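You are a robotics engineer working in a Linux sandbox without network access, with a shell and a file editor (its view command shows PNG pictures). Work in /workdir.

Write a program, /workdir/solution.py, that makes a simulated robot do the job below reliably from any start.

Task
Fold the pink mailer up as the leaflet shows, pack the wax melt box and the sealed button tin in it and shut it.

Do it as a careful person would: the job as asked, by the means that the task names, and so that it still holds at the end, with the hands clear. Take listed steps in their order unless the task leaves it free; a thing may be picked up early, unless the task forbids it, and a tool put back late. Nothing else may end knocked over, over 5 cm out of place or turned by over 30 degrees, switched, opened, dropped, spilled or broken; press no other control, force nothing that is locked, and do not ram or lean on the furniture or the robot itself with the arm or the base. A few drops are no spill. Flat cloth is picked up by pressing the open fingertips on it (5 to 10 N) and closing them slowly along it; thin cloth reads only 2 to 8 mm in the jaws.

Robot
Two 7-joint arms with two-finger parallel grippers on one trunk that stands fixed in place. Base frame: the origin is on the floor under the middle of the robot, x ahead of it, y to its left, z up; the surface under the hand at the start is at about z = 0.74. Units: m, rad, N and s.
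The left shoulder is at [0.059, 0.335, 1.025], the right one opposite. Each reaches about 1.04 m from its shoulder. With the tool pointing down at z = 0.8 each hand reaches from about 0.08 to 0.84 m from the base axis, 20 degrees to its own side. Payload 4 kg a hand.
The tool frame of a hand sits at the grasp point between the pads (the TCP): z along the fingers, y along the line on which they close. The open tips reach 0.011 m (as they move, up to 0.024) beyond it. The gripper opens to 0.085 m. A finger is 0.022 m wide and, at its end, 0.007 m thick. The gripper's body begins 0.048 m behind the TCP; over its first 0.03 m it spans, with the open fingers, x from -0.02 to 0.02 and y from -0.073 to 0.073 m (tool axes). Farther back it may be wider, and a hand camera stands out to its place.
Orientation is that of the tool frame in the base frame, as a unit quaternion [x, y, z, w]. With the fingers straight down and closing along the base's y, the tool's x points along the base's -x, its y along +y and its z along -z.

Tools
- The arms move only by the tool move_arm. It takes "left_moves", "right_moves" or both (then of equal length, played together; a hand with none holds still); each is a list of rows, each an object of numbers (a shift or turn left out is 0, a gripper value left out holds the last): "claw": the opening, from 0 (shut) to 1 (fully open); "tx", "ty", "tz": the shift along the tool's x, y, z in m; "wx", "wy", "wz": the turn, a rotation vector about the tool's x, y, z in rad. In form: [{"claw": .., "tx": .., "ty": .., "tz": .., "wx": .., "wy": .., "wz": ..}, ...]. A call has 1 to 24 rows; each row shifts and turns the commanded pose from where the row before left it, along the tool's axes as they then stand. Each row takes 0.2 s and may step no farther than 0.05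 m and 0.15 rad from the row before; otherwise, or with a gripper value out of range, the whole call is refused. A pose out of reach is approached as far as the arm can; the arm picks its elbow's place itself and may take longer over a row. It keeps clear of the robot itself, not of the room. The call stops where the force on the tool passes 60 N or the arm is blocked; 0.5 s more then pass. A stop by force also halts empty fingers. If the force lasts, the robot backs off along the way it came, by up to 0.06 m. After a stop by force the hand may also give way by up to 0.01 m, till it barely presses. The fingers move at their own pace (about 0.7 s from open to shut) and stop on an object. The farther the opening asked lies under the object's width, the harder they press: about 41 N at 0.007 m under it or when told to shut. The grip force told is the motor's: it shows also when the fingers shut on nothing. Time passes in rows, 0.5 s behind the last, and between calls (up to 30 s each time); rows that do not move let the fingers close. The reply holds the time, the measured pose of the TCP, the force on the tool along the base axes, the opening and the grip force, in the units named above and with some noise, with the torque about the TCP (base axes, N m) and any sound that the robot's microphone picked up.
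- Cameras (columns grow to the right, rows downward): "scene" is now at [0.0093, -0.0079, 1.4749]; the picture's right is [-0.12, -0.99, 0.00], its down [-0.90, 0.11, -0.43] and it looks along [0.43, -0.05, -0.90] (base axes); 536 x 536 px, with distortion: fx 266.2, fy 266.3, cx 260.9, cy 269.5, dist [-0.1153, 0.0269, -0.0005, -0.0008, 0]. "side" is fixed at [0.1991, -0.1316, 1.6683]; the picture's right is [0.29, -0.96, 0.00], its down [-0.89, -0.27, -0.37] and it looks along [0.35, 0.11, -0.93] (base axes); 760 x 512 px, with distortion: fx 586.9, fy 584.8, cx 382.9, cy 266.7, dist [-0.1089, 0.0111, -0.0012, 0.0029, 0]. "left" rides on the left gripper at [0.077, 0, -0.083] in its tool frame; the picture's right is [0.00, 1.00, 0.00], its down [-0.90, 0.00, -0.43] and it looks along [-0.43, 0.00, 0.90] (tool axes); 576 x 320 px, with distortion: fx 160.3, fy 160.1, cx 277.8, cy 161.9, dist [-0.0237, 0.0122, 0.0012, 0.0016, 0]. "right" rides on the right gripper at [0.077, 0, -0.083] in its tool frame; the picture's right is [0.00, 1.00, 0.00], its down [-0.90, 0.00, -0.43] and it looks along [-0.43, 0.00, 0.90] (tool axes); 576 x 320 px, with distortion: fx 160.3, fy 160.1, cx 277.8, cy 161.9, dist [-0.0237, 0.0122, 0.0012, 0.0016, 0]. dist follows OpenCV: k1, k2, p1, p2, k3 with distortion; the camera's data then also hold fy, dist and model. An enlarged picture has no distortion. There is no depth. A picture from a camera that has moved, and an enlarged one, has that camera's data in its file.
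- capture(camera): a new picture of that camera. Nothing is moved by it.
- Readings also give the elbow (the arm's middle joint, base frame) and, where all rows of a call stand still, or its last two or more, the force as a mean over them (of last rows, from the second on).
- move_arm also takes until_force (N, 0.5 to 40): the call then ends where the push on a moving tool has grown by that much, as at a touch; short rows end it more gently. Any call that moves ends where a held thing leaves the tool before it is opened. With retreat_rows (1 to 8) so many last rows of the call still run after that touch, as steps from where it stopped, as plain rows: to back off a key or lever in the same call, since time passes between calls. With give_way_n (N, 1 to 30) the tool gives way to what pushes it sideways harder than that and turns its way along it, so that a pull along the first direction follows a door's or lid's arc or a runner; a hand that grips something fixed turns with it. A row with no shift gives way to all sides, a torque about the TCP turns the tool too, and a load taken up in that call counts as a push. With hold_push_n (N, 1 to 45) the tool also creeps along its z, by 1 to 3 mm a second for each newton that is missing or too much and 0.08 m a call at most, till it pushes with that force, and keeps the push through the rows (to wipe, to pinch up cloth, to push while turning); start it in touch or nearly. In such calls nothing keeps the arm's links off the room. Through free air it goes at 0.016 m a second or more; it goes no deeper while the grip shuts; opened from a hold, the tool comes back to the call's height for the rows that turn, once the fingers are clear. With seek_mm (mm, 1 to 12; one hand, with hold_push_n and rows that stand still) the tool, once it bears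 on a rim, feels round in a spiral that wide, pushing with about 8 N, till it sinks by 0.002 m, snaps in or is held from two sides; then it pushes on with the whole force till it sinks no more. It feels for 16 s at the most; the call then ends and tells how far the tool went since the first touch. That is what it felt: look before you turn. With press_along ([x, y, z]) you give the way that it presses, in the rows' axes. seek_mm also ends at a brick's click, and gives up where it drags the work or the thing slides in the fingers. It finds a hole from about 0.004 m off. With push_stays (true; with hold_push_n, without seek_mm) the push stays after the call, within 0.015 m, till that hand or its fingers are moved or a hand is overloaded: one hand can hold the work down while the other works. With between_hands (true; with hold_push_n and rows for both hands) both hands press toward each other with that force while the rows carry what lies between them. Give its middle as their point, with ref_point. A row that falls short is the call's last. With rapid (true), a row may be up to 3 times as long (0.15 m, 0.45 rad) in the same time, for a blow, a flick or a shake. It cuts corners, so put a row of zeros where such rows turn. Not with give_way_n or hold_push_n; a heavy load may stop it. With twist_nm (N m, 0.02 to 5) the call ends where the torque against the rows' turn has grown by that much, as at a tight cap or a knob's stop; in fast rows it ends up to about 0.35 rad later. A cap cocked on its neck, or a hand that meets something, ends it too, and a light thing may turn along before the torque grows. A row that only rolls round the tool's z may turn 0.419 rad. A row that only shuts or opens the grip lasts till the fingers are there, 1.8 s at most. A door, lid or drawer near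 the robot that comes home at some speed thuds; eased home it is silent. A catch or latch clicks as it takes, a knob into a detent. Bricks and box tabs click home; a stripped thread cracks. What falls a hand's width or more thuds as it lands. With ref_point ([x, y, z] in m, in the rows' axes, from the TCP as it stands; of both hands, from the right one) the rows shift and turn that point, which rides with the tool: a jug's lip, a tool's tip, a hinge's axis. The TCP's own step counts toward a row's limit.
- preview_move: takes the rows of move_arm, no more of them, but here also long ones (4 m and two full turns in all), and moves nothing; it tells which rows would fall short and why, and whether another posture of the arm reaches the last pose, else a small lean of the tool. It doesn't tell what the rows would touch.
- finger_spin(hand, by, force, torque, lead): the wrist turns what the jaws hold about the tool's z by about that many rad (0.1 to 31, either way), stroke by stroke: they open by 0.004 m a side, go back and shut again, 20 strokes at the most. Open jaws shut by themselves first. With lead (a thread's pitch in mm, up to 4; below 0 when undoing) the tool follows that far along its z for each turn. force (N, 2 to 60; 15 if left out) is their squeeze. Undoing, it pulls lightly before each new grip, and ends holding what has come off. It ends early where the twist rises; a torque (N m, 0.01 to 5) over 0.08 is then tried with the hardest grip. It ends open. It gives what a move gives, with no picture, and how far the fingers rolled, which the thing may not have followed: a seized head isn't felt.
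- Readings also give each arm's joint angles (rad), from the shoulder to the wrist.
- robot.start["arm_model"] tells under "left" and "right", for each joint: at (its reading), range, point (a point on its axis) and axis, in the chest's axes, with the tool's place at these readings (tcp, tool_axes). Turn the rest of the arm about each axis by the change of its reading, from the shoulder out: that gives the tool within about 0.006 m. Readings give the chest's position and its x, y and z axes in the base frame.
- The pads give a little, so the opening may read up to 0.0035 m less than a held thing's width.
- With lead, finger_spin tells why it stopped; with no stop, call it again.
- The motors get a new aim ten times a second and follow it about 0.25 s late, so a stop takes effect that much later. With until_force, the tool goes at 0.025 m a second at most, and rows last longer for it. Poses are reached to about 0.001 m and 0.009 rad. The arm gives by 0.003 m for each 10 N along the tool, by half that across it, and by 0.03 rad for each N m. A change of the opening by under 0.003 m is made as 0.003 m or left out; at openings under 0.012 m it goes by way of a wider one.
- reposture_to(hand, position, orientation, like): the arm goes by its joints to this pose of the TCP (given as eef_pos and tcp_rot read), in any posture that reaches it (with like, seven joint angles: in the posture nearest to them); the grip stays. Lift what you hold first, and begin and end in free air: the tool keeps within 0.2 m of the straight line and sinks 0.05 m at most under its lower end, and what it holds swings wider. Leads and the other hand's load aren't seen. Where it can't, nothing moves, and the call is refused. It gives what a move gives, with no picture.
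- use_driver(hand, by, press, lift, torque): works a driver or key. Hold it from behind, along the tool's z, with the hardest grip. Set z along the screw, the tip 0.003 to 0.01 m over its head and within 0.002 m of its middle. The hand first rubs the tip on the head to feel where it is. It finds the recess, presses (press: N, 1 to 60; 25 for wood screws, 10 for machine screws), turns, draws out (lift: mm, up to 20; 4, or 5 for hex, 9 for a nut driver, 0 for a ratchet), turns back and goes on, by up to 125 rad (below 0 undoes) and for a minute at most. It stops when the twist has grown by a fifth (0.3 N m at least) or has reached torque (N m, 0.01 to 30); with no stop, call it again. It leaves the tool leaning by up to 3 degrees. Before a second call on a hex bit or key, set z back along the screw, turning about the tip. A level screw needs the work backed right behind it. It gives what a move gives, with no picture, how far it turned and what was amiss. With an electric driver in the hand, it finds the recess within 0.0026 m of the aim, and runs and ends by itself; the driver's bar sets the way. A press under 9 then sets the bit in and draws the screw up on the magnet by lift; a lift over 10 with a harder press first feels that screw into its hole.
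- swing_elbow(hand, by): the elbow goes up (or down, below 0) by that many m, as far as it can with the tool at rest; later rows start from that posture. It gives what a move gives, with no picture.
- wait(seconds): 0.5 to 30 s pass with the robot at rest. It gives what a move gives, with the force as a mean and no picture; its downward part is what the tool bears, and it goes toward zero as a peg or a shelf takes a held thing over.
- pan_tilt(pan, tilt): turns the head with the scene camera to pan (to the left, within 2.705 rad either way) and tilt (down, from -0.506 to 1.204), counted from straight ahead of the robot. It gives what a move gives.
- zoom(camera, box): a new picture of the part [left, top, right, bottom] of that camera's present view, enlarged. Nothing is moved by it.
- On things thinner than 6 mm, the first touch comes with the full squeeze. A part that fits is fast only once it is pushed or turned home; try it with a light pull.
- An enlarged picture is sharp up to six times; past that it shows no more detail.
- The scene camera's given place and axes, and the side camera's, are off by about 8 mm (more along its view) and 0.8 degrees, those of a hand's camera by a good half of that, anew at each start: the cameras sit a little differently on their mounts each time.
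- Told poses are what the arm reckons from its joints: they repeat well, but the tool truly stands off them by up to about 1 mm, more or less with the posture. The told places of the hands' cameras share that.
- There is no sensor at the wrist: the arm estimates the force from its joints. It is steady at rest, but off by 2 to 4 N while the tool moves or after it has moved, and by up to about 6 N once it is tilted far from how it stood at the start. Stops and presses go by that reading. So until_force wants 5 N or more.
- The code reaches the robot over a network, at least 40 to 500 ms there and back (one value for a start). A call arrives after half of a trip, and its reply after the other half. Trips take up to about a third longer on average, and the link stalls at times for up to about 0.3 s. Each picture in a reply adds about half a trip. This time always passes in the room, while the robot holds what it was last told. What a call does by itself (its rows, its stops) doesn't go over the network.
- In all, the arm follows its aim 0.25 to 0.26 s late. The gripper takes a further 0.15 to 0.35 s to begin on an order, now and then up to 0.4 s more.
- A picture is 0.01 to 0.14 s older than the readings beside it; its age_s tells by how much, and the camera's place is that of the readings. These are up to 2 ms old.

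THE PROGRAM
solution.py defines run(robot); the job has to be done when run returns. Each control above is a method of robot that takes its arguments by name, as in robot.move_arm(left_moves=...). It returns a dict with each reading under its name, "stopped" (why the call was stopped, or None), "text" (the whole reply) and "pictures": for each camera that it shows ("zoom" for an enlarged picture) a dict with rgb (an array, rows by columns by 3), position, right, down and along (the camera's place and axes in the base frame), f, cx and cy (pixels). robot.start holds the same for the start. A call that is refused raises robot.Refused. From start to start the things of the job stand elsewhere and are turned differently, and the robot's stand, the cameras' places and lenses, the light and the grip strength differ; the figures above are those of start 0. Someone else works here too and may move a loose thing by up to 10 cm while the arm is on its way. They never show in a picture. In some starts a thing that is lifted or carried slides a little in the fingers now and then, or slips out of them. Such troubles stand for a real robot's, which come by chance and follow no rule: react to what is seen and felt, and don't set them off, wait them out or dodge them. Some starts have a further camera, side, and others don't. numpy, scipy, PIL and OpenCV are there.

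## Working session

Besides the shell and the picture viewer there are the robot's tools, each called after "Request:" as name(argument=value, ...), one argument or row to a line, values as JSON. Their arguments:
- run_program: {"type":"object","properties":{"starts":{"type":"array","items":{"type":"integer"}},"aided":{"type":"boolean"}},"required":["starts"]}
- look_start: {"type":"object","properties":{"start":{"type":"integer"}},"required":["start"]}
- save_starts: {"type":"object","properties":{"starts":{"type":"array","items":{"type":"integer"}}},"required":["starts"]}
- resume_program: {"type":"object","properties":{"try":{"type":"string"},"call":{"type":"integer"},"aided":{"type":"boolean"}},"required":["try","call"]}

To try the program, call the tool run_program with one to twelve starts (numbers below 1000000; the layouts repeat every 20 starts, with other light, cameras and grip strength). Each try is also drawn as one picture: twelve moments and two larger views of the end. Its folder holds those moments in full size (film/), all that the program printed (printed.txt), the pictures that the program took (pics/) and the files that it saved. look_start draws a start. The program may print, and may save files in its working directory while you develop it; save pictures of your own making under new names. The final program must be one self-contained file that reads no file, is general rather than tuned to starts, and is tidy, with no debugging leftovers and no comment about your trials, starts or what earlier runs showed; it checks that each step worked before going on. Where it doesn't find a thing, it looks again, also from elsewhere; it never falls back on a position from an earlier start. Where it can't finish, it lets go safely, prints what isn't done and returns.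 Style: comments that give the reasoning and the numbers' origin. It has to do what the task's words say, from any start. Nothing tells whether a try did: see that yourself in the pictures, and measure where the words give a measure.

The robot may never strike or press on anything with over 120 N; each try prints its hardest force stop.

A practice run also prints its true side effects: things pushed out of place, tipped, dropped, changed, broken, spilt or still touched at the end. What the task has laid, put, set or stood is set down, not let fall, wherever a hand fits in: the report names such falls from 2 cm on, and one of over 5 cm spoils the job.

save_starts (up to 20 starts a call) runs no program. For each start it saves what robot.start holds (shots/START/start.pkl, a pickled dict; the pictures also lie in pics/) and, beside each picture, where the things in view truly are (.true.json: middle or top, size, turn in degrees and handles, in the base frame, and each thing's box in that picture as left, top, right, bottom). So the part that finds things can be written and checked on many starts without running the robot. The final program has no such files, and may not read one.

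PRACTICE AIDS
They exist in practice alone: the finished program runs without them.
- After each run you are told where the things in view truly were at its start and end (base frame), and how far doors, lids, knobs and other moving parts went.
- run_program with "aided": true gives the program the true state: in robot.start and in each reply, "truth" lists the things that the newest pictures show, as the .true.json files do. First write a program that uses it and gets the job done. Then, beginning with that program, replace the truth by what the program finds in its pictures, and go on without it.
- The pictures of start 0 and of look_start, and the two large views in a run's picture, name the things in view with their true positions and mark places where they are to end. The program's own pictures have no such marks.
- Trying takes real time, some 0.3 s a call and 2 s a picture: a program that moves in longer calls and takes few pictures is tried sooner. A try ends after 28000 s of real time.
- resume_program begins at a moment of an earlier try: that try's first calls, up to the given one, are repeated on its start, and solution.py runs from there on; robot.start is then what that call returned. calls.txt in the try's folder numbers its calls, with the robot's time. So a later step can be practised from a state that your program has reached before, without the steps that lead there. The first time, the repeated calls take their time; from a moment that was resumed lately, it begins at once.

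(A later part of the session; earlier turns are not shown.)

Request:
run_program(
  starts=[0,5,9],
  aided=true,
)

```text
start 0: the program ran to its end; ended at 242 s after 135 calls; force stops 0; side effects: order box front is still touched; picture: runs/036_start0/film.png
truly, at the start (base frame, m): pink mailer middle [0.445, -0.039, 0.741], turned -104.0 degrees; wax melt box middle [0.638, 0.145, 0.748], turned -112.0 degrees; pink mailer inside top [0.449, -0.04, 0.743], turned -104.0 degrees; sealed button tin middle [0.599, -0.323, 0.748], turned -141.0 degrees; pink mailer right back ear middle [0.5, -0.168, 0.741], turned to 0.0 degrees (shut 90.0, open 0.0); pink mailer right inner wall middle [0.399, -0.231, 0.741], turned to 0.0 degrees (shut 90.0, open 0.0); pink mailer right wall top middle [0.407, -0.196, 0.741], turned to 0.0 degrees (shut 90.0, open 0.0); pink mailer right outer wall middle [0.416, -0.161, 0.741], turned to -0.0 degrees (shut 90.0, open 0.0); pink mailer right lid wing middle [0.584, -0.181, 0.741], turned to 0.0 degrees (shut 90.0, open 0.0); pink mailer right front ear middle [0.338, -0.129, 0.741], turned to -0.0 degrees (shut 90.0, open 0.0); pink mailer back wall middle [0.528, -0.059, 0.741], turned to -0.0 degrees (shut 90.0, open 0.0); pink mailer left inner wall middle [0.492, 0.153, 0.741], turned to 0.0 degrees (shut 90.0, open 0.0); pink mailer left wall top middle [0.484, 0.118, 0.741], turned to 0.0 degrees (shut 90.0, open 0.0); pink mailer left front ear middle [0.391, 0.091, 0.741], turned to -0.0 degrees (shut 90.0, open 0.0); pink mailer lid middle [0.609, -0.079, 0.741], turned to -0.0 degrees (shut 90.0, open 0.0); pink mailer left outer wall middle [0.475, 0.084, 0.741], turned to -0.0 degrees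 (shut 90.0, open 0.0)
truly, at the end (base frame, m): pink mailer middle [0.455, 0.004, 0.742], turned -90.0 degrees; wax melt box middle [0.652, 0.2, 0.748], turned -150.0 degrees; pink mailer inside top [0.459, 0.004, 0.743], turned -90.0 degrees; sealed button tin middle [0.599, -0.323, 0.748], turned -141.0 degrees; pink mailer front wall middle [0.402, 0.004, 0.774], turned to 89.8 degrees (shut 90.0, open 0.0); pink mailer left front ear middle [0.403, 0.117, 0.773], turned to -0.9 degrees (shut 90.0, open 0.0); pink mailer back wall middle [0.513, 0.004, 0.774], turned to 80.8 degrees (shut 90.0, open 0.0); pink mailer left outer wall middle [0.456, 0.13, 0.742], turned to 0.1 degrees (shut 90.0, open 0.0); pink mailer right front ear middle [0.425, -0.091, 0.773], turned to 75.6 degrees (shut 90.0, open 0.0); pink mailer right back ear middle [0.489, -0.088, 0.776], turned to 83.9 degrees (shut 90.0, open 0.0); pink mailer left back ear middle [0.523, 0.114, 0.77], turned to -26.8 degrees (shut 90.0, open 0.0); pink mailer left wall top middle [0.456, 0.166, 0.742], turned to 1.1 degrees (shut 90.0, open 0.0); pink mailer lid middle [0.548, 0.004, 0.847], turned to -26.4 degrees (shut 90.0, open 0.0); pink mailer right outer wall middle [0.455, -0.122, 0.742], turned to 0.0 degrees (shut 90.0, open 0.0); pink mailer left lid wing middle [0.548, 0.11, 0.847], turned to 1.3 degrees (shut 90.0, open 0.0); pink mailer left inner wall middle [0.456, 0.201, 0.743], turned to 1.1 degrees (shut 90.0, open 0.0)
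truly, parts that move: pink mailer right back ear turns from 90 (shut) to 0 (open) degrees: 0 at the start, -55 to 161 on the way, 83.9 at the end; pink mailer right inner wall turns from 90 (shut) to 0 (open) degrees: 0 at the start, 0 to 0 on the way, 0 at the end; pink mailer right wall top turns from 90 (shut) to 0 (open) degrees: 0 at the start, 0 to 0 on the way, -0 at the end; pink mailer right outer wall turns from 90 (shut) to 0 (open) degrees: -0 at the start, -0 to 0.6 on the way, 0 at the end; pink mailer right lid wing turns from 90 (shut) to 0 (open) degrees: 0 at the start, 0 to 5 on the way, 0.2 at the end; pink mailer right front ear turns from 90 (shut) to 0 (open) degrees: -0 at the start, -5 to 145.4 on the way, 75.6 at the end; pink mailer back wall turns from 90 (shut) to 0 (open) degrees: -0 at the start, -0.4 to 155.2 on the way, 80.8 at the end; pink mailer left inner wall turns from 90 (shut) to 0 (open) degrees: 0 at the start, 0 to 1.1 on the way, 1.1 at the end
fold the left ears: a pose is out of reach
backing off: a pose is out of reach
fold the left ears: a pose is out of reach
backing off: a pose is out of reach
fold the left ears: a pose is out of reach
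backing off: a pose is out of reach
fold the left ears: a pose is out of reach
backing off: a pose is out of reach
Not done: fold the left ears

start 5: the program ran to its end; ended at 255 s after 137 calls; force stops 0; side effects: none; picture: runs/036_start5/film.png
truly, at the start (base frame, m): pink mailer middle [0.453, -0.127, 0.741], turned -40.0 degrees; wax melt box middle [0.513, 0.176, 0.748], turned -124.0 degrees; pink mailer inside top [0.455, -0.124, 0.743], turned -40.0 degrees; sealed button tin middle [0.731, -0.321, 0.748], turned -84.0 degrees; pink mailer right front ear middle [0.485, -0.264, 0.741], turned to -0.0 degrees (shut 90.0, open 0.0); pink mailer left lid wing middle [0.48, 0.069, 0.741], turned to 0.0 degrees (shut 90.0, open 0.0); pink mailer right outer wall middle [0.549, -0.209, 0.741], turned to -0.0 degrees (shut 90.0, open 0.0); pink mailer front wall middle [0.398, -0.192, 0.741], turned to 0.0 degrees (shut 90.0, open 0.0); pink mailer left back ear middle [0.42, 0.009, 0.741], turned to 0.0 degrees (shut 90.0, open 0.0); pink mailer right wall top middle [0.577, -0.232, 0.741], turned to 0.0 degrees (shut 90.0, open 0.0); pink mailer right inner wall middle [0.603, -0.255, 0.741], turned to 0.0 degrees (shut 90.0, open 0.0); pink mailer lid middle [0.561, 0.001, 0.741], turned to -0.0 degrees (shut 90.0, open 0.0); pink mailer tuck flap middle [0.613, 0.062, 0.741], turned to -0.0 degrees (shut 90.0, open 0.0); pink mailer left wall top middle [0.329, -0.023, 0.741], turned to 0.0 degrees (shut 90.0, open 0.0); pink mailer right back ear middle [0.593, -0.136, 0.741], turned to 0.0 degrees (shut 90.0, open 0.0); pink mailer left outer wall middle [0.356, -0.046, 0.741], turned to -0.0 degrees (shut 90.0, open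 0.0)
truly, at the end (base frame, m): pink mailer middle [0.456, -0.004, 0.741], turned -85.0 degrees; wax melt box middle [0.629, 0.219, 0.748], turned -150.0 degrees; pink mailer inside top [0.46, -0.004, 0.743], turned -85.0 degrees; sealed button tin middle [0.731, -0.321, 0.748], turned -84.0 degrees; corrugated card layer middle [0.379, 0.362, 0.754], turned -90.0 degrees; pink mailer left inner wall middle [0.44, 0.192, 0.743], turned to 0.9 degrees (shut 90.0, open 0.0); blue daisy blotter middle [0.462, 0.362, 0.754], turned -90.0 degrees; ribbed drying rack middle [0.421, 0.362, 0.746], turned -90.0 degrees; pink viola blotter middle [0.296, 0.362, 0.754], turned -90.0 degrees; pink mailer left front ear middle [0.378, 0.103, 0.768], turned to -0.6 degrees (shut 90.0, open 0.0); pink mailer left wall top middle [0.443, 0.157, 0.742], turned to 0.8 degrees (shut 90.0, open 0.0); pink mailer left lid wing middle [0.571, 0.111, 0.832], turned to 1.3 degrees (shut 90.0, open 0.0); pink mailer left outer wall middle [0.446, 0.121, 0.742], turned to 0.0 degrees (shut 90.0, open 0.0); pink mailer left back ear middle [0.516, 0.114, 0.768], turned to -0.6 degrees (shut 90.0, open 0.0); corrugated card layer middle [0.545, 0.362, 0.754], turned -90.0 degrees; pink mailer right inner wall middle [0.472, -0.201, 0.742], turned to -0.0 degrees (shut 90.0, open 0.0)
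truly, parts that move: pink mailer right front ear turns from 90 (shut) to 0 (open) degrees: -0 at the start, -5.9 to -0 on the way, -0.8 at the end; pink mailer left lid wing turns from 90 (shut) to 0 (open) degrees: 0 at the start, 0 to 1.4 on the way, 1.3 at the end; pink mailer right outer wall turns from 90 (shut) to 0 (open) degrees: -0 at the start, -0 to 0.1 on the way, 0 at the end; pink mailer front wall turns from 90 (shut) to 0 (open) degrees: 0 at the start, 0 to 137.8 on the way, 58.4 at the end; pink mailer left back ear turns from 90 (shut) to 0 (open) degrees: 0 at the start, -0.6 to 1.4 on the way, -0.6 at the end; pink mailer right wall top turns from 90 (shut) to 0 (open) degrees: 0 at the start, -0.1 to 0 on the way, -0 at the end; pink mailer right inner wall turns from 90 (shut) to 0 (open) degrees: 0 at the start, 0 to 0.1 on the way, -0 at the end; pink mailer lid turns from 90 (shut) to 0 (open) degrees: -0 at the start, -35.7 to -0 on the way, -13.9 at the end
fold the back wall: the right hand does not hold the lid
backing off: a pose is out of reach
fold the back wall: the left hand does not hold the front wall
backing off: a pose is out of reach
fold the back wall: the left hand does not hold the front wall
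backing off: a pose is out of reach
fold the back wall: the left hand does not hold the front wall
backing off: a pose is out of reach
Not done: fold the back wall

start 9: the program ran to its end; ended at 568 s after 351 calls; force stops 0; side effects: none; picture: runs/036_start9/film.png
truly, at the start (base frame, m): pink mailer middle [0.468, -0.027, 0.741], turned 39.0 degrees; wax melt box middle [0.608, 0.234, 0.748], turned 159.0 degrees; pink mailer inside top [0.465, -0.024, 0.743], turned 39.0 degrees; sealed button tin middle [0.584, -0.243, 0.748], turned -40.0 degrees; pink mailer right lid wing middle [0.443, 0.17, 0.741], turned to 0.0 degrees (shut 90.0, open 0.0); pink mailer right back ear middle [0.503, 0.109, 0.741], turned to 0.0 degrees (shut 90.0, open 0.0); pink mailer left front ear middle [0.433, -0.163, 0.741], turned to -0.0 degrees (shut 90.0, open 0.0); pink mailer front wall middle [0.522, -0.093, 0.741], turned to 0.0 degrees (shut 90.0, open 0.0); pink mailer right wall top middle [0.593, 0.076, 0.741], turned to 0.0 degrees (shut 90.0, open 0.0); pink mailer right inner wall middle [0.621, 0.098, 0.741], turned to 0.0 degrees (shut 90.0, open 0.0); pink mailer right outer wall middle [0.566, 0.053, 0.741], turned to -0.0 degrees (shut 90.0, open 0.0); pink mailer lid middle [0.361, 0.103, 0.741], turned to -0.0 degrees (shut 90.0, open 0.0); pink mailer tuck flap middle [0.311, 0.165, 0.741], turned to -0.0 degrees (shut 90.0, open 0.0); pink mailer left outer wall middle [0.37, -0.107, 0.741], turned to -0.0 degrees (shut 90.0, open 0.0); pink mailer back wall middle [0.414, 0.039, 0.741], turned to -0.0 degrees (shut 90.0, open 0.0); pink mailer left wall top middle [0.343, -0.13, 0.741], turned to 0.0 degrees (shut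 90.0, open 0.0)
truly, at the end (base frame, m): pink mailer middle [0.45, -0.001, 0.741], turned -90.0 degrees; wax melt box middle [0.611, 0.231, 0.748], turned 163.0 degrees; pink mailer inside top [0.454, -0.001, 0.743], turned -90.0 degrees; sealed button tin middle [0.6, -0.262, 0.748], turned -50.0 degrees; corrugated card layer middle [0.379, 0.462, 0.754], turned -90.0 degrees; ribbed drying rack middle [0.42, 0.462, 0.746], turned -90.0 degrees; blue daisy blotter middle [0.462, 0.462, 0.754], turned -90.0 degrees; pink viola blotter middle [0.296, 0.462, 0.754], turned -90.0 degrees; pink mailer right inner wall middle [0.45, -0.19, 0.772], turned to -0.0 degrees (shut 90.0, open 0.0); brass v letter middle [0.54, -0.477, 0.754], turned -90.0 degrees; corrugated card layer middle [0.545, 0.462, 0.754], turned -90.0 degrees; brass k letter middle [0.54, -0.527, 0.754], turned -90.0 degrees; pink mailer right lid wing middle [0.526, -0.107, 0.852], turned to 0.7 degrees (shut 90.0, open 0.0); pink mailer left lid wing middle [0.526, 0.104, 0.852], turned to 1.2 degrees (shut 90.0, open 0.0); pink mailer right wall top middle [0.45, -0.162, 0.751], turned to 30.9 degrees (shut 90.0, open 0.0); brass diamond ornament middle [0.606, -0.477, 0.754], turned -90.0 degrees
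truly, parts that move: pink mailer right lid wing turns from 90 (shut) to 0 (open) degrees: 0 at the start, 0 to 5 on the way, 0.7 at the end; pink mailer right back ear turns from 90 (shut) to 0 (open) degrees: 0 at the start, -50.1 to 160.2 on the way, 82.1 at the end; pink mailer left front ear turns from 90 (shut) to 0 (open) degrees: -0 at the start, -5.5 to 153 on the way, 89.5 at the end; pink mailer front wall turns from 90 (shut) to 0 (open) degrees: 0 at the start, 0 to 137.6 on the way, 90.1 at the end; pink mailer right wall top turns from 90 (shut) to 0 (open) degrees: 0 at the start, -0.1 to 31.1 on the way, 30.9 at the end; pink mailer right inner wall turns from 90 (shut) to 0 (open) degrees: 0 at the start, -1.2 to 0.6 on the way, -0 at the end; pink mailer right outer wall turns from 90 (shut) to 0 (open) degrees: -0 at the start, -0 to 12.3 on the way, 6.4 at the end; pink mailer lid turns from 90 (shut) to 0 (open) degrees: -0 at the start, -53 to -0 on the way, -26.6 at the end
lock the right wall: the right wall has not locked
lock the right wall: the right wall has not locked
lock the right wall: the right wall has not locked
lock the right wall: the right wall has not locked
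Not done: lock the right wall
```

```bash
cd /workdir; for s in 0 5 9; do echo "== $s"; cat runs/036_start$s/log.txt | cut -c1-220; done
```

```text
== 0
0 find the mailer and the items @0 0s
  19 wax true(638,145,-112) z8 err(0.7,-3.0,1.0)
  19 but true(599,-323,-141) z8 err(3.8,-0.8,0.0)
  bench (455,0.0,-90) front 268 right -416 (9.8,7.6,-4.9,0.6,-0.4,-0.3) (-5.0,1.9,3.1,0.1,0.4,-0.8) (2.6,3.3,1.4,-0.2,0.4,-0.2)
  err (2.2,-2.2,0.8)
1 lay the blank out @19 34s
  21 wax true(638,145,-112) z8 err(0.7,-3.0,1.0)
  21 but true(599,-323,-141) z8 err(3.8,-0.8,0.0)
  22 M(447,-41,-103) err(2.3,-2.3,0.8)  
  23 park 
  25 wax true(638,145,-112) z8 err(2.4,-2.1,0.4)
  27 wax true(638,145,-112) z8 err(2.5,-2.3,0.9)
  37 wax true(652,200,-150) z8 err(-0.7,-2.5,-1.6)
  37 but true(599,-323,-141) z8 err(3.8,-0.7,0.0)
  37 drag (440,0.0,-90)
  39 M(447,-41,-103) err(2.3,-2.3,0.8)  
  44 M(442,-8.1,-92) err(2.0,-3.1,0.7) MOVED 
2 fold the front wall @44 72s
  49 M(441,-7.7,-93) err(1.1,-2.7,0.4) front=1/0  
  64 M(442,-7.4,-92) err(1.5,-1.4,0.7) front=73/74  
3 fold the back wall @64 109s
  67 M(441,-8.4,-92) err(1.5,-2.4,0.9)  
  89 M(456,1.4,-90) err(1.3,-2.6,0.1) back=85/83 lid=-28/0?  
4 fold the right ears @89 168s
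  98 M(456,1.5,-90) err(1.3,-2.5,0.0) back=80/79 Rbe=89/84 Rfe=82/76  
5 fold the left ears @98 192s
   99> right SHORT: row 20 (row 20: joint 6, 7; short by 0.003 m and 0.105 rad)
   100> right SHORT: row 1 (row 1: joint 6, 7; short by 0.022 m and 0.087 rad)
   101> right SHORT: row 1 (row 1: joint 6, 7; short by 0.03 m and 0.087 rad)
   102> right SHORT: row 1 (row 1: joint 6, 7; short by 0.03 m and 0.087 rad)
PRINT fold the left ears: a pose is out of reach
  102 withdraw 
   105> right SHORT: row 1 (row 1: joint 6, 7; short by 0.022 m and 0.0 rad)
   106> right SHORT: row 1 (row 1: joint 6, 7; short by 0.018 m and 0.0 rad)
   107> right SHORT: row 1 (row 1: joint 6, 7; short by 0.016 m and 0.017 rad)
   108> right SHORT: row 1 (row 1: joint 6, 7; short by 0.015 m and 0.017 rad)
PRINT backing off: a pose is out of reach
   109> right SHORT: row 1 (row 1: joint 6, 7; short by 0.023 m and 0.122 rad)
   110> right SHORT: row 1 (row 1: joint 6, 7; short by 0.035 m and 0.07 rad)
   111> right SHORT: row 1 (row 1: joint 6, 7; short by 0.034 m and 0.07 rad)
   112> right SHORT: row 1 (row 1: joint 6, 7; short by 0.034 m and 0.07 rad)
PRINT fold the left ears: a pose is out of reach
  112 withdraw 
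   114> right SHORT: row 2 (row 2: joint 6, 7; short by 0.024 m and 0.0 rad)
   115> right SHORT: row 1 (row 1: joint 6, 7; short by 0.012 m and 0.0 rad)
   116> right SHORT: row 1 (row 1: joint 6, 7; short by 0.007 m and 0.017 rad)
   117> right SHORT: row 1 (row 1: joint 6, 7; short by 0.006 m and 0.017 rad)
PRINT backing off: a pose is out of reach
   118> right SHORT: row 1 (row 1: joint 6, 7; short by 0.037 m and 0.122 rad)
   119> right SHORT: row 1 (row 1: joint 6, 7; short by 0.031 m and 0.052 rad)
   120> right SHORT: row 1 (row 1: joint 6, 7; short by 0.03 m and 0.052 rad)
   121> right SHORT: row 1 (row 1: joint 6, 7; short by 0.033 m and 0.052 rad)
PRINT fold the left ears: a pose is out of reach
  121 withdraw 
   123> right SHORT: row 1 (row 1: joint 6, 7; short by 0.012 m and 0.0 rad)
   124> right SHORT: row 1 (row 1: joint 6, 7; short by 0.012 m and 0.0 rad)
   125> right SHORT: row 1 (row 1: joint 6, 7; short by 0.025 m and 0.017 rad)
   126> right SHORT: row 1 (row 1: joint 6, 7; short by 0.02 m and 0.017 rad)
PRINT backing off: a pose is out of reach
   127> right SHORT: row 1 (row 1: joint 6, 7; short by 0.03 m and 0.087 rad)
   128> right SHORT: row 1 (row 1: joint 6, 7; short by 0.032 m and 0.052 rad)
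   129> right SHORT: row 1 (row 1: joint 6, 7; short by 0.031 m and 0.052 rad)
   130> right SHORT: row 1 (row 1: joint 6, 7; short by 0.03 m and 0.052 rad)
PRINT fold the left ears: a pose is out of reach
  130 withdraw 
   132> right SHORT: row 1 (row 1: joint 6, 7; short by 0.012 m and 0.0 rad)
   133> right SHORT: row 1 (row 1: joint 6, 7; short by 0.012 m and 0.0 rad)
   134> right SHORT: row 1 (row 1: joint 6, 7; short by 0.025 m and 0.0 rad)
   135> right SHORT: row 1 (row 1: joint 6, 7; short by 0.02 m and 0.017 rad)
PRINT backing off: a pose is out of reach
PRINT Not done: fold the left ears
== 5
0 find the mailer and the items @0 0s
  19 wax true(513,176,-124) z8 err(2.0,-0.6,0.2)
  19 but true(731,-321,-84) z8 err(-2.2,1.4,-0.0)
  bench (455,0.0,-90) front 220 right -416 (-3.5,-12,3.2,0.8,-0.5,0.2) (1.2,1.0,3.8,0.2,-0.4,0.1) (1.8,1.6,-12,0.2,-0.2,-0.1)
  err (-0.4,0.5,-0.2)
1 lay the blank out @19 36s
  21 wax true(513,176,-124) z8 err(2.3,-0.5,-0.0)
  21 but true(731,-321,-84) z8 err(-2.1,1.5,0.0)
  22 M(453,-127,-40) err(-0.3,0.5,-0.2)  
  23 park 
  25 wax true(513,176,-124) z8 err(-0.6,0.3,-0.5)
  27 wax true(513,176,-124) z8 err(-0.5,1.2,-0.0)
  37 wax true(629,219,-150) z8 err(-1.1,-0.7,-0.7)
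  37 but true(731,-321,-84) z8 err(-2.2,1.4,-0.0)
  37 drag (387,-33,-83)
  39 M(453,-127,-40) err(-0.3,0.5,-0.2)  
  44 M(399,-53,-76) err(0.7,1.2,0.4) MOVED 
  44 drag (385,-16,-90)
  46 M(399,-53,-76) err(0.6,1.0,0.4)  
  51 M(388,-23,-88) err(0.1,0.2,0.4)  
2 fold the front wall @51 86s
  56 M(387,-23,-88) err(-0.5,0.3,0.3) front=2/0  
   59> lF(-1.8,7.2,45)
  71 M(388,-23,-88) err(-0.3,0.5,-0.5) front=73/75  
3 fold the back wall @71 126s
  74 M(388,-24,-87) err(-0.2,-0.8,-0.4)  
PRINT fold the back wall: the right hand does not hold the lid
  84 withdraw 
   92> left SHORT: row 1 (row 1: joint 6, 7; short by 0.009 m and 0.122 rad)
   93> left SHORT: row 1 (row 1: joint 6, 7; short by 0.01 m and 0.122 rad)
   94> left SHORT: row 1 (row 1: joint 6, 7; short by 0.01 m and 0.122 rad)
   95> left SHORT: row 1 (row 1: joint 6, 7; short by 0.009 m and 0.122 rad)
PRINT backing off: a pose is out of reach
  98 M(455,3.4,-90) err(-0.4,0.4,0.0) [back 67] [front 65] [Lbe -1] [lid -12]  
PRINT fold the back wall: the left hand does not hold the front wall
  100 withdraw 
   105> left SHORT: row 24 (row 24: joint 6, 7; short by 0.006 m and 0.087 rad)
   106> left SHORT: row 1 (row 1: joint 6, 7; short by 0.009 m and 0.122 rad)
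   107> left SHORT: row 1 (row 1: joint 6, 7; short by 0.009 m and 0.122 rad)
   108> left SHORT: row 1 (row 1: joint 6, 7; short by 0.009 m and 0.122 rad)
PRINT backing off: a pose is out of reach
  111 M(455,3.4,-90) err(-24,7.4,4.0)! [back 61] [front 59] [Lbe -1] [lid -13] [Rbe -1]  the mailer is not to be seen where it was
PRINT fold the back wall: the left hand does not hold the front wall
  113 withdraw 
   118> left SHORT: row 23 (row 23: joint 6, 7; short by 0.007 m and 0.087 rad)
   119> left SHORT: row 1 (row 1: joint 6, 7; short by 0.009 m and 0.122 rad)
   120> left SHORT: row 1 (row 1: joint 6, 7; short by 0.009 m and 0.122 rad)
   121> left SHORT: row 1 (row 1: joint 6, 7; short by 0.009 m and 0.122 rad)
PRINT backing off: a pose is out of reach
  124 M(468,-0.6,-89) err(-0.3,1.4,-0.2) [back 59] [front 58] [Lbe -1] [lid -14] [Rbe -1] MOVED 
  127 M(467,-0.7,-89) err(-0.6,1.3,-0.1) [back 59] [front 58] [Lbe -1] [lid -14]  
PRINT fold the back wall: the left hand does not hold the front wall
  129 withdraw 
   134> left SHORT: row 24 (row 24: joint 6, 7; short by 0.006 m and 0.087 rad)
   135> left SHORT: row 1 (row 1: joint 6, 7; short by 0.009 m and 0.122 rad)
   136> left SHORT: row 1 (row 1: joint 6, 7; short by 0.009 m and 0.122 rad)
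   137> left SHORT: row 1 (row 1: joint 6, 7; short by 0.009 m and 0.122 rad)
PRINT backing off: a pose is out of reach
PRINT Not done: fold the back wall
== 9
0 find the mailer and the items @0 0s
  19 wax true(608,234,159) z8 err(-0.4,-1.3,-0.8)
  19 but true(584,-243,-40) z8 err(-0.2,-1.0,-0.0)
  bench (455,0.0,-90) front 216 right -320 (-6.3,7.1,14,-0.6,0.6,0.6) (-0.1,-2.7,7.3,-0.0,-0.4,0.0) (-0.1,5.4,7.0,0.4,0.2,0.8)
  err (-1.0,-0.0,-0.0)
1 lay the blank out @19 28s
  21 wax true(608,234,159) z8 err(-0.8,-0.8,-1.0)
  21 but true(584,-243,-40) z8 err(-0.2,-1.0,-0.0)
  22 M(467,-27,39) err(-0.9,-0.0,-0.0)  
  23 park 
  25 but true(584,-243,-40) z8 err(-1.0,0.7,-0.0)
  27 but true(584,-243,-40) z8 err(-0.8,0.5,0.0)
  37 wax true(608,234,159) z8 err(-0.4,-1.1,-1.1)
  37 but true(600,-262,-50) z8 err(-0.2,-0.8,0.0)
  37 drag (432,-52,-6.5)
  39 M(467,-27,39) err(-1.1,-0.2,0.0)  
  44 M(441,-49,2.2) err(-1.5,0.3,-0.8) MOVED 
  44 drag (405,-44,-44)
  46 M(442,-49,2.2) err(-1.5,0.4,-0.8)  
  51 M(423,-55,-35) err(-0.7,-0.0,0.0) MOVED 
  51 drag (391,-21,-82)
  53 M(424,-55,-35) err(-0.4,0.2,-0.0)  
  58 M(398,-30,-76) err(0.1,0.3,-0.6) MOVED 
  58 drag (395,-14,-90)
  60 M(398,-30,-76) err(-0.0,0.2,-0.6)  
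  65 M(395,-17,-87) err(-0.7,0.4,-0.1)  
2 fold the front wall @65 86s
  70 M(395,-17,-87) err(-1.0,0.5,-0.2) front=1/0  
   73> lF(0.7,5.2,43)
  85 M(395,-16,-87) err(-0.4,0.8,-0.1) front=75/74  
3 fold the back wall @85 118s
  88 M(395,-17,-87) err(-0.3,-0.1,-0.1)  
  109 M(453,1.5,-90) err(0.0,-0.5,-0.1) back=83/81 lid=-32/0?  
4 fold the right ears @109 168s
  118 M(453,0.9,-90) err(-0.2,-0.1,-0.3) back=79/77 Rbe=88/82 Rfe=86/76  
5 fold the left ears @118 188s
  134 M(455,1.8,-91) err(-0.5,0.8,0.2) back=80/78 Lbe=83/80 Lfe=86/79  
6 lock the left wall @134 226s
  134 nudge 
   152> heard: click, click
  159 M(455,2.5,-91) err(0.2,0.5,-0.1) back=90/88 Louter=90/90  
7 lock the right wall @159 268s
  199 M(455,2.5,-92) err(0.7,0.5,-1.0) back=91/88? Router=9/6 [Rfe 76] [Rinner -1] [Rtop 31]  
PRINT lock the right wall: the right wall has not locked
  199 withdraw 
  211 M(453,1.5,-91) err(-1.2,-0.5,0.1) [Rfe 76]  
  247 M(457,-0.6,-92) err(0.7,0.4,-0.9) back=92/88? Router=11/8 [Rfe 76] [Rinner -0] [Rtop 31]  
PRINT lock the right wall: the right wall has not locked
  247 withdraw 
  259 M(455,-1.8,-91) err(-0.7,-0.8,0.4) [Rfe 76]  
  295 M(452,-1.3,-91) err(-0.0,-0.3,-0.8) back=92/90? Router=9/6 [Rfe 65] [Rinner -0] [Rtop 31]  
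PRINT lock the right wall: the right wall has not locked
  295 withdraw 
  307 M(451,-2.1,-90) err(-1.0,-1.1,-0.2) [Rfe 65]  
  343 M(450,-1.8,-91) err(0.2,-0.8,-0.0) back=92/90? Router=9/6 [Rfe 65] [Rinner -0] [Rtop 31]  
PRINT lock the right wall: the right wall has not locked
  343 withdraw 
PRINT Not done: lock the right wall
```

```bash
cd /workdir && cat dev/steps.py | cut -c1-260; cat dev/core.py | cut -c1-220 | sed -n 1,101p
```

```text
HZ=1.35
def drag(b,G):
    """slide the blank to the frame G (base axes)"""
    D=inv(b.F)@G; a=np.degrees(np.arctan2(D[1,0],D[0,0])); yaw=np.degrees(np.arctan2(b.F[1,0],b.F[0,0]))
    def at(h,z): return tool([190*SIGN[h],0,z],down(-90-45*SIGN[h]))
    def mv(D,M): return D@M
    b.go({h:[at(h,150),at(h,30),at(h,9)] for h in HANDS},grip={h:0 for h in HANDS})
    b.go({h:at(h,-1) for h in HANDS},step=5); b.rep('pressed')
    b.go({h:[mv(T(Rz(a*u),D[:3,3]*u),at(h,-1)) for u in span(0,1,1/max(abs(a)/5,np.linalg.norm(D[:3,3])/12,1))] for h in HANDS}); b.rep('dragged')
    b.go({h:[mv(D,at(h,20)),mv(D,at(h,150))] for h in HANDS})
def front_wall(b,X=30):
    RL=Rx(-20)@down(90); R=down(-90); RB=down(180)
    def rim(a,pre): return np.array([X,-52.6-(65-pre)*cos(a),HZ+(65-pre)*sin(a)])
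    def edge(a,pre,dz=0): return tool(rim(a,pre)+[0,-6.5,-2.2+dz],RB)
    def face(a,r=53): return tool([X,-52.6-r*cos(a)-HZ*sin(a),HZ+r*sin(a)-HZ*cos(a)],Rx(np.interp(a,[90,140],[0,15]))@R,(-11,0,0))
    b.go({'left':[tool([-10,12,200],down(0),w=85),tool([-10,12,60],RL,w=85),tool([-10,12,9],RL,w=85)],'right':[T(p=(100,-30,0))@edge(0,-6,200),edge(0,-6,50),edge(0,-6,10)]},grip={'left':85,'right':0})
    b.go({'left':tool([-12,5,-16],RL,w=85),'right':edge(0,-6,-1.5)},step=6)
    b.go({'left':T(p=(b.force('left')-[0,4,35])*.55)@b.aim('left')},step=8); b.rep('hold')
    b.go({'right':edge(0,7,-.7)},step=4)
    b.go({'right':[edge(a,7) for a in span(0,60,3)]}); b.rep('lifted',('right',))
    if b.truth.get('front wall',{}).get('now',90)<30: return False
    b.go({'right':[tool([X,-128,52],RB),tool([X,-128,52],R),tool([X,-128,22],R),tool(rim(35,0),R,(-11,0,-14))]+[tool(rim(a,0),R,(-11,0,-14)) for a in span(35,80,15)]})
    b.go({'right':[face(a) for a in (90,*span(90,140,8))]},step=10,tail=8); b.rep('over')
    b.go({'right':[face(100),T(p=(0,-50,20))@face(90),T(p=(100,-50,150))@face(90)]},step=25)
    b.go({'left':[tool([-10,12,9],RL,w=85),tool([-10,12,120],RL,w=85)]},step=20); b.rep('done',()); return True
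def wall_pose(s,x=-30,lean=25):
    """holder's pinch on the front wall"""
    return mirror(T(Ry(-lean)@down(180),[x,-52.6,52]),s)
def take_wall(b,s,rest=75):
    h=OTHER['right' if s>0 else 'left']; P=wall_pose(s)
    Q=about(Rx((90-rest)*.7),[0,-52.6,HZ])@P
    b.go({h:[Q@T(p=(0,0,-90)),Q@T(p=(0,0,-45)),Q]},grip={h:50})
    b.grip(**{h:0}); b.go({h:P}); b.rep('wall held',(h,))
def back_wall(b,tilt=18,lay=-50,top=150,out=25):
    P=wall_pose(1)
    def see(f): return about(Ry(-f),[-110,0,0])
    def roll(d): return about(Rx(d),[0,-52.6,HZ])
    W=T(Ry(90)@down(90),[104,172,HZ])
    def lid(a,l): return about(Rx(a),[0,52.6,HZ])@about(Rx(l),[0,117.6,HZ])
    W0=see(tilt)@W
    b.go({'right':[tool([250,50,220],down(180)),tool([250,172,200],Ry(30)@down(90)),W0@T(p=(0,0,-75))]},grip={'right':50})
    b.go({'left':see(tilt)@roll(8)@P},turn=4); b.rep('see-saw')
    b.go({'right':W0},step=20); b.grip(right=0)
    A=span(0,top,8); f=np.interp(A,[0,48],[tilt,0]); l=np.interp(A,[0,56,top],[0,0,lay]); d=np.interp(A,[0,48,90,top],[8,0,0,out])
    L=[see(f[i])@roll(d[i])@P for i in range(len(A))]; Rr=[see(f[i])@lid(A[i],l[i])@W for i in range(len(A))]
    for i,j in((0,len(A)),):
        b.go({'left':L[i:j],'right':Rr[i:j]},step=20); b.rep(A[j-1])
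    E=b.aim('right')
    for d in(8,14,20):
        b.go({'right':T(p=(0,-.3*d,-.95*d))@E},step=4); b.rep(d)
        if b.force('right')[2]>27: break
    b.wait(10); b.rep('held')
    b.go({'right':E}); b.grip(right=25)
    A=span(top,94,10); u=np.linspace(0,1,len(A)+1)[1:]
    b.go({'left':[roll(out*(1-v))@P for v in u],'right':[lid(a,lay*(1-.5*v))@W for a,v in zip(A,u)]})
    b.grip(right=55); b.go({'right':b.aim('right')@T(p=(0,0,-80))}); b.rep('released')
def side(s): return 'right' if s>0 else 'left'
def lean(l): return Ry(l)@down(-90)
def ears(b,s):
    h=side(s)
    def P(x,y,z=15,yaw=0): return mirror(tool([x+4,y,z],Rz(yaw)@lean(50)),s)
    b.go({h:[P(200,97,90),P(170,97,25),P(118,97)]},grip={h:0})
    b.go({h:[P(*v) for v in((122,72),(122,52),(112,36),(100,24),(88,21,15,-10),(70,24,15,-20),(53,34,15,-25))]},step=12,tail=2); b.rep('ear',(h,))
    b.go({h:[P(75,15,15,-10),P(120,10,20),P(170,0,30),P(170,-76,25),P(122,-76)]})
    b.go({h:[P(*v) for v in((122,-52),(112,-36),(100,-24),(91,-21.6),(58,-22.5))]},step=12,tail=2); b.rep('ear',(h,))
    b.go({h:[P(120,-15,20),P(190,0,60)]})
    b.rep('ears',())
def swap(b,s):
    """the hand of side -s takes the wall from the hand of side s"""
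    h=side(-s); o=side(s); P=wall_pose(s)
    b.go({h:[mirror(T(Ry(-40)@down(180),[-150,-52.6,170]),s)]},grip={h:50})
    b.go({h:[P@T(p=(0,0,-60)),P]}); b.grip(**{h:0}); b.grip(**{o:50})
    b.go({o:[b.aim(o)@T(p=(0,0,-60)),mirror(T(Ry(40)@down(0),[150,-52.6,170]),s)]}); b.rep('swapped')
def nudge(b,s):
    h=side(s)
    def P(x,y,z=36): return mirror(tool([x,y,z],Ry(75)@down(180)),s)
    b.go({h:[P(190,95,50),P(70,95)]},grip={h:0}); b.go({h:P(70,61)},step=10,tail=3)
    b.go({h:[P(70,85),P(190,85,50)]}); b.rep('nudged',())
def strip(a,t1,t2,r):
    """point on the outer face of the inner wall"""
    d=lambda q:np.array([cos(q),0,sin(q)])
    return np.array([93.3,0,HZ])+65*d(a)+6.7*d(a+t1)+r*d(a+t1+t2)+HZ*d(a+t1+t2-90)
def side_wall(b,s,tilt=14,w=44):
    h=side(s); o=side(-s); m=lambda M:mirror(M,s); P=m(b.aim(o))
    def see(f): return m(about(Ry(-f),[-100,0,0])@P)
    def up(p,l=55,w=0,off=0): # upper finger's pad edge at p
        R=lean(l); return m(tool(p,R,(0,w/2+off,0),w))
    b.go({h:up([280,0,60])},grip={h:0})
    b.go({h:up([260,0,24]),o:see(tilt)}); b.go({h:up([198,0,24])})
    A=span(0,64,8); f=np.interp(A,[0,24],[tilt,0])
    path=[up(strip(a,.34*a,.26*a,42)+[0,0,0],off=6.2) for a in A]
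    b.go({h:[up([200,0,38])]+path[2:],o:[see(tilt/2),see(0)]},step=20)
    b.go({h:up(strip(64,22,17,36),55,w,6.2)},grip={h:w},tail=3)
    def jaw(l,z,w=w,x=95.5): return m(tool([x,0,z],lean(l),(0,-w/2,0),w))
    b.go({h:[jaw(55,54,x=108),jaw(50,54)]},step=10)
    b.go({h:[jaw(l,z) for l,z in((35,52),(20,48))]},step=10,turn=5)
    b.go({h:[jaw(l,z) for l,z in((5,40),(0,31))]},step=10,turn=5)
    for v in(36,28,20,13):
        b.go({h:jaw(0,30,v)},grip={h:v},tail=2)
    b.go({h:jaw(0,30,9.4,94.7)},grip={h:7},tail=3); b.wait(1); b.rep('squeezed',(h,))
    b.go({h:jaw(0,14,9.4,94.7)},step=3); b.rep('down',(h,)); b.go({h:jaw(0,21,9.4,94.7)},step=6)
    b.grip(**{h:30}); b.go({h:T(p=(0,0,90))@b.aim(h)}); b.rep('side done',())
def let_go(b,s):
    o=side(-s); b.grip(**{o:50}); b.go({o:[b.aim(o)@T(p=(0,0,-60)),mirror(T(Ry(-25)@down(180),[-150,-52.6,190]),s)]})
def pack(b,h,name,x,width):
    t=b.truth[name]; c=(inv(b.F)@[*np.array(t['centre'])*1000,1])[:3]; yaw=t['yaw']-np.degrees(np.arctan2(b.F[1,0],b.F[0,0]))
    if 'tin' in name: az=-90
    else: az=(yaw+180-20)%180-180+20+(0 if h=='left' else -40)
    def P(p,z,az,w=width): return tool([p[0],p[1],z],down(az),w=w)
    b.go({h:[P((SIGN[h]*220,-40),250,-90),P(c,250,az),P(c,50,az),P(c,6,az)]},grip={h:width+25}); b.grip(**{h:width-3}); b.rep('took',(h,))
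    b.go({h:[P(c,60,az),P(c,250,az),P((SIGN[h]*200,-30),250,-90),P((x,-15),150,-90),P((x,4),80,-90),P((x,4),20,-90)]}); b.go({h:P((x,4),8.7,-90)},step=5); b.rep('set',(h,))
    b.grip(**{h:width+6})
    if 'wax' in name:
        b.go({h:[P((x,4),32,-90),P((x+32,4),32,-90,0)]},grip={h:[width+6,0]},tail=4); b.go({h:[P((x+32,4),12,-90,0),P((x+5,4),12,-90,0),P((x+15,4),12,-90,0)]},step=10); x+=15
    b.go({h:[P((x,4),60,-90),P((x,-10),130,-90),P((SIGN[h]*220,-40),200,-90)]}); b.rep('packed',())
def lidf(l,f=None):
    """frame of the flat blank's lid (or flap), carried to where it stands"""
    M=about(Rx(90),[0,52.6,HZ])@about(Rx(l),[0,117.6,HZ])
    return M if f is None else M@about(Rx(f),[0,218.9,HZ])
def flap(b,l=-27,top=110):
    W=T(Ry(90)@down(90),[74,246,HZ]); h='right'
    b.go({h:[T(p=(130,0,0))@lidf(l,0)@W,T(p=(70,0,0))@lidf(l,0)@W,lidf(l,0)@W]},grip={h:70}); b.grip(right=0); b.rep('flap held',(h,))
    b.go({h:[lidf(l,f)@W for f in span(0,top,8)]},tail=2); b.rep('flap',(h,))
    b.go({h:[lidf(l,f)@W for f in span(top,62,8)]}); b.grip(right=30); b.go({h:T(p=(110,0,0))@b.aim(h)}); b.rep('flap done',())
def wing(b,s,l=-27,w=42):
    h=side(s)
    def P(x,g,w=w): return mirror(lidf(l)@tool([x,177,HZ+g],Ry(90)@down(90),(0,-w/2,0),w),s) # front pad's face g before the lid
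    b.go({h:[P(190,-30),P(120,-30)]},grip={h:w})
    b.go({h:[P(120,5),P(114,22),P(102,37),P(85,39),P(50,37)]},step=12); b.rep('wing',(h,))
    b.go({h:P(48,5.5,7)},grip={h:7},tail=4); b.rep('wing',(h,))
    b.go({h:P(48,40,55)},grip={h:55},tail=2); b.go({h:P(190,40,55)}); b.rep('wing done',())
def steady(b,s,n=30):
    h=side(s)
    def P(z,x=89.5): return mirror(tool([x,0,z],Ry(84)@down(180),(-11,0,0),w=70),s)
    b.go({h:[P(130,190),P(90),P(74)]},grip={h:70}); b.go({h:P(67.5-n/1.9)},step=5); b.rep('steady',(h,))
def shut(b,l0=-27,w=48,X=15):
    h='right'; R=Ry(20)@down(180)
    def on(l,f,r): return (lidf(l,f)@[X,218.9+r,0,1])[:3]
    def B(l,f,r,tilt=0): return tool(on(l,f,r),Rx(tilt)@R,(-11,-w/2,0),w)
    def V(l,f,r):
        k=HZ*np.tan(np.radians(f/2)); a=-(r+k)*cos(f)+np.sqrt(w*w-((r+k)*sin(f))**2)-k; d=on(l,0,-a)-on(l,f,r)
        return B(l,f,r,np.degrees(np.arctan2(d[2],d[1])))
    def A(l,a,dz=0,w=72,tilt=0): return tool(on(l,0,-a)+[0,0,dz],Rx(tilt)@R,(-11,w/2,0),w)
    S=T(p=(0,12,0))@B(l0,57,30)
    b.go({h:[T(p=(160,-100,50))@S,T(p=(160,0,40))@S,T(p=(0,10,30))@S,S]},grip={h:w}); b.rep('behind',(h,))
    b.go({h:[B(l,f,r) for l,f,r in np.linspace((l0,57,30),(34,72,33),12)]}); b.rep('lid',(h,))
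    b.go({h:[V(*v) for v in np.linspace((38,74,34),(47,122,37),10)]}); b.rep('flap in',(h,))
    b.go({h:[V(l,122,37) for l in span(47,66,3)]}); b.rep('tip in',(h,))
    b.go({h:A(66,50,tilt=12)},grip={h:72},tail=3); b.rep('open',(h,))
    b.go({h:[A(l,a,tilt=t) for l,a,t in np.linspace((68,50,12),(90,44,0),8)]}); b.rep('down',(h,))
    b.go({h:A(90,44,-7)},step=4); b.rep('press',(h,))
    b.go({h:[A(90,44,10),A(90,44,100)]},step=15); b.rep('up',(h,))
import numpy as np, cv2
from scipy.spatial.transform import Rotation as Rot
np.set_printoptions(precision=1,suppress=True,linewidth=200)
HANDS=('left','right'); OTHER={'left':'right','right':'left'}; SIGN={'left':-1,'right':1}
def sin(d): return np.sin(np.radians(d))
def cos(d): return np.cos(np.radians(d))
def rv(v): return Rot.from_rotvec(v).as_matrix()
def Rx(d): return rv([np.radians(d),0,0])
def Ry(d): return rv([0,np.radians(d),0])
def Rz(d): return rv([0,0,np.radians(d)])
def span(a,b,step): return np.linspace(a,b,max(1,int(np.ceil(abs(b-a)/step)))+1)[1:]
def tipext(w): return 11+np.sqrt(57.5**2-(w/2-5.6)**2)-44
def down(az): return Rz(az)@np.diag([1.,-1,-1])
def T(R=np.eye(3),p=(0,0,0)):
    M=np.eye(4); M[:3,:3]=R; M[:3,3]=p; return M
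def about(R,p): return T(R,np.asarray(p,float)-R@p)
inv=np.linalg.inv
def tool(p,R,off=(0,0,0),w=0):
    """TCP pose with the fingertips' midpoint (+off, tool axes) at p"""
    return T(R,np.asarray(p,float)-R@(np.array([0,0,tipext(w)])+off))
MX=np.diag([-1.,1,1,1]); MY=np.diag([1.,-1,1,1])
def mirror(M,s): return M if s>0 else MX@M@MY
def chart(M,h):
    z=M[:3,2]; v=np.array([z[1],-z[0],0]); v*=np.arctan2(np.hypot(*v[:2]),-z[2])/max(np.hypot(*v[:2]),1e-9); R=rv(-v)@M[:3,:3]
    lo=135 if h=='left' else -135
    return np.array([*M[:3,3],*np.degrees(v[:2]),(np.degrees(np.arctan2(R[1,0],R[0,0]))-lo)%360+lo])
def unchart(c): return T(rv(np.radians([c[3],c[4],0]))@down(c[5]),c[:3])
STATE=None
class Bot:
    def __init__(s,robot):
        s.r=robot; s.last=robot.start; s.truth={}; s.upd(robot.start); s.F=np.eye(4)
        s.cmd={h:s.meas(h) for h in HANDS}; s.w={h:s.last[h+'_opening']*1000 for h in HANDS}; s.n=0; s.watch=True; s.states={}; s.sim=type(robot).__name__=='Rep'
        if STATE and not s.sim: s.n,cmd,s.w,F=STATE; s.cmd={h:np.array(v) for h,v in cmd.items()}; s.F=np.array(F)
    def keep(s):
        s.states[s.n]=(s.n,{h:v.tolist() for h,v in s.cmd.items()},{h:v if v is None else float(v) for h,v in s.w.items()},s.F.tolist())
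        if not s.sim: open('states.txt','w').write(repr(s.states))
    def wait(s,t): s.last=s.r.wait(seconds=t); s.n+=1; s.keep()
    def upd(s,r):
        s.fresh=[]
        for t in r.get('truth') or []:
            k=t['name'].replace('pink mailer ',''); s.truth[k]=t; s.fresh.append(k)
    def meas(s,h): return T(Rot.from_quat(s.last[h+'_tcp_rot']).as_matrix(),np.array(s.last[h+'_eef_pos'])*1000)
    def at(s,h): return inv(s.F)@s.meas(h)
    def aim(s,h): return inv(s.F)@s.cmd[h]
    def tip(s,h,off=(0,0,0)): return (s.at(h)@np.r_[np.array([0,0,tipext(s.last[h+'_opening']*1000)])+off,1])[:3]
    def force(s,h): return s.F[:3,:3].T@np.array(s.last[h+'_ft_force'])
    def go(s,paths,step=45,turn=8.4,grip={},tail=0,**kw):
        paths={h:[s.F@M for M in (p if isinstance(p,list) else [p])] for h,p in paths.items()}
        N=max(map(len,paths.values())); pick=lambda p,i:p[min(i,len(p)-1)] if isinstance(p,list) else p
        way=[{h:(pick(p,i),pick(grip.get(h),i)) for h,p in paths.items()} for i in range(N)]
        way+=[way[-1]]*tail
        while way:
            rows={h:[] for h in paths}; cur={h:s.cmd[h] for h in paths}; src=[]; w={h:s.w[h] for h in paths}
            for i,tg in enumerate(way):
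                A={h:chart(cur[h],h) for h in paths}; D={h:chart(tg[h][0],h)-A[h] for h in paths}
                n=max(1,*(int(np.ceil(max(np.linalg.norm(d[:3])/step,(np.hypot(*d[3:5])+abs(d[5]))/turn)-1e-6)) for d in D.values()))
                for k in range(min(n,24-len(src))):
                    src.append(i+(k==n-1))
                    for h in paths:
                        M=unchart(A[h]+D[h]*(k+1)/n); E=inv(cur[h])@M; cur[h]=M
                        row=dict(zip(('tx','ty','tz','wx','wy','wz'),map(float,np.round((*E[:3,3]/1000,*Rot.from_matrix(E[:3,:3]).as_rotvec()),8))))
                        if tg[h][1] is not None and tg[h][1]!=w[h]: w[h]=tg[h][1]; row['claw']=float(np.clip(w[h]/85,0,1))
                        rows[h].append(row)
                if len(src)==24: break
            r=s.last=s.r.move_arm(**{h+'_moves':rows[h] for h in rows},**kw); s.n+=1; s.w.update(w)
            extra=[l for l in r['text'].split('\n') if l and not l.startswith(('time_s','left_','right_','left joints allow','right joints allow','chest','head','stopped in'))]
            if extra: print('  >>',' | '.join(extra)[:300])
            for h in paths: s.cmd[h]=s.meas(h) if (r['stopped'] or 'hold_push_n' in kw) else cur[h]
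            if r['stopped']:
                if 'as much as was asked' not in r['stopped']: print('  STOP',r['stopped'][:110])
                if 'left the tool' not in r['stopped']: break
                k=int(r['stopped'].split('row ')[1].split()[0]); way=way[([0]+src)[k-1]:]
                for h in paths: s.w[h]=None
            else: way=way[src[-1]:]
        s.keep(); return r
    def grip(s,**k): return s.go({h:s.aim(h) for h in k},grip=k)
    def press(s,h,n):
        return s.go({h:s.aim(h)},hold_push_n=n,push_stays=True,tail=3,press_along=[float(v) for v in -s.cmd[h][2,:3]])
    def unpress(s,h,up=40):
        M=T(p=(0,0,up))@s.at(h)
        for _ in range(4):
            s.cmd[h]=s.meas(h); s.go({h:M},step=15); s.cmd[h]=s.meas(h)
            if abs(s.at(h)[2,3]-M[2,3])<8: break
    def rep(s,tag='',hs=HANDS):
        print(f"[{s.n} {s.last['time_s']:.0f}s] {tag}",*(f"{h[0]}:{ns(s.tip(h))} e{ns(s.at(h)[:3,3]-s.aim(h)[:3,3])} F{ns(s.force(h))} w{s.last[h+'_opening']*1000:.1f}" for h in hs))
        if (type(s.r).__name__=='Rep'): s.upd(s.r.reply(True)); s.r.report(); (s.r.snap() if s.r.pics else 0)
        elif s.watch: s.look()
    def look(s,cam='side',name=None,fit=False):
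        r=s.r.capture(camera=cam); s.n+=1; s.upd(r)
        m=s.truth['pink mailer']
        if fit:
            piv={'front wall':(0,-52.6),'back wall':(0,52.6),'left outer wall':(-93.3,0),'right outer wall':(93.3,0)}
            for n,k in(('left',-1),('right',1)):
                if n+' outer wall' in s.fresh and abs(s.truth[n+' outer wall']['now'])<5: piv[n+' wall top']=(k*158.3,0); piv[n+' inner wall']=(k*165,0)
            A=np.array([(0,0)]+[v for k,v in piv.items() if k in s.fresh],float); B=np.array([m['centre'][:2]]+[s.truth[k]['pivot'][:2] for k in piv if k in s.fresh])*1000
            a=A-A.mean(0);c=B-B.mean(0); th=np.degrees(np.arctan2((a[:,0]*c[:,1]-a[:,1]*c[:,0]).sum()+3000*sin(m['yaw']),(a*c).sum()+3000*cos(m['yaw'])))
            s.F=T(Rz(th),[*(B.mean(0)-Rz(th)[:2,:2]@A.mean(0)),740])
        s.keep()
        if not s.sim: print('  M',ns((inv(s.F)@[*np.array(m['centre'])*1000,1])[:3]),m['yaw'],m.get('tilt') or '',*[short(k)+'=%.0f'%s.truth[k]['now'] for k in sorted(s.fresh) if abs(s.truth[k].get('now',0))>1.5])
def ns(v): return '('+','.join('%.1f'%x if abs(x)<9.95 else '%.0f'%x for x in v)+')'
def short(k): return k.replace('right ','R').replace('left ','L').replace('wall top','top').replace(' wall','').replace('front ear','fe').replace('back ear','be').replace('lid wing','wing').replace('tuck ','')
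```

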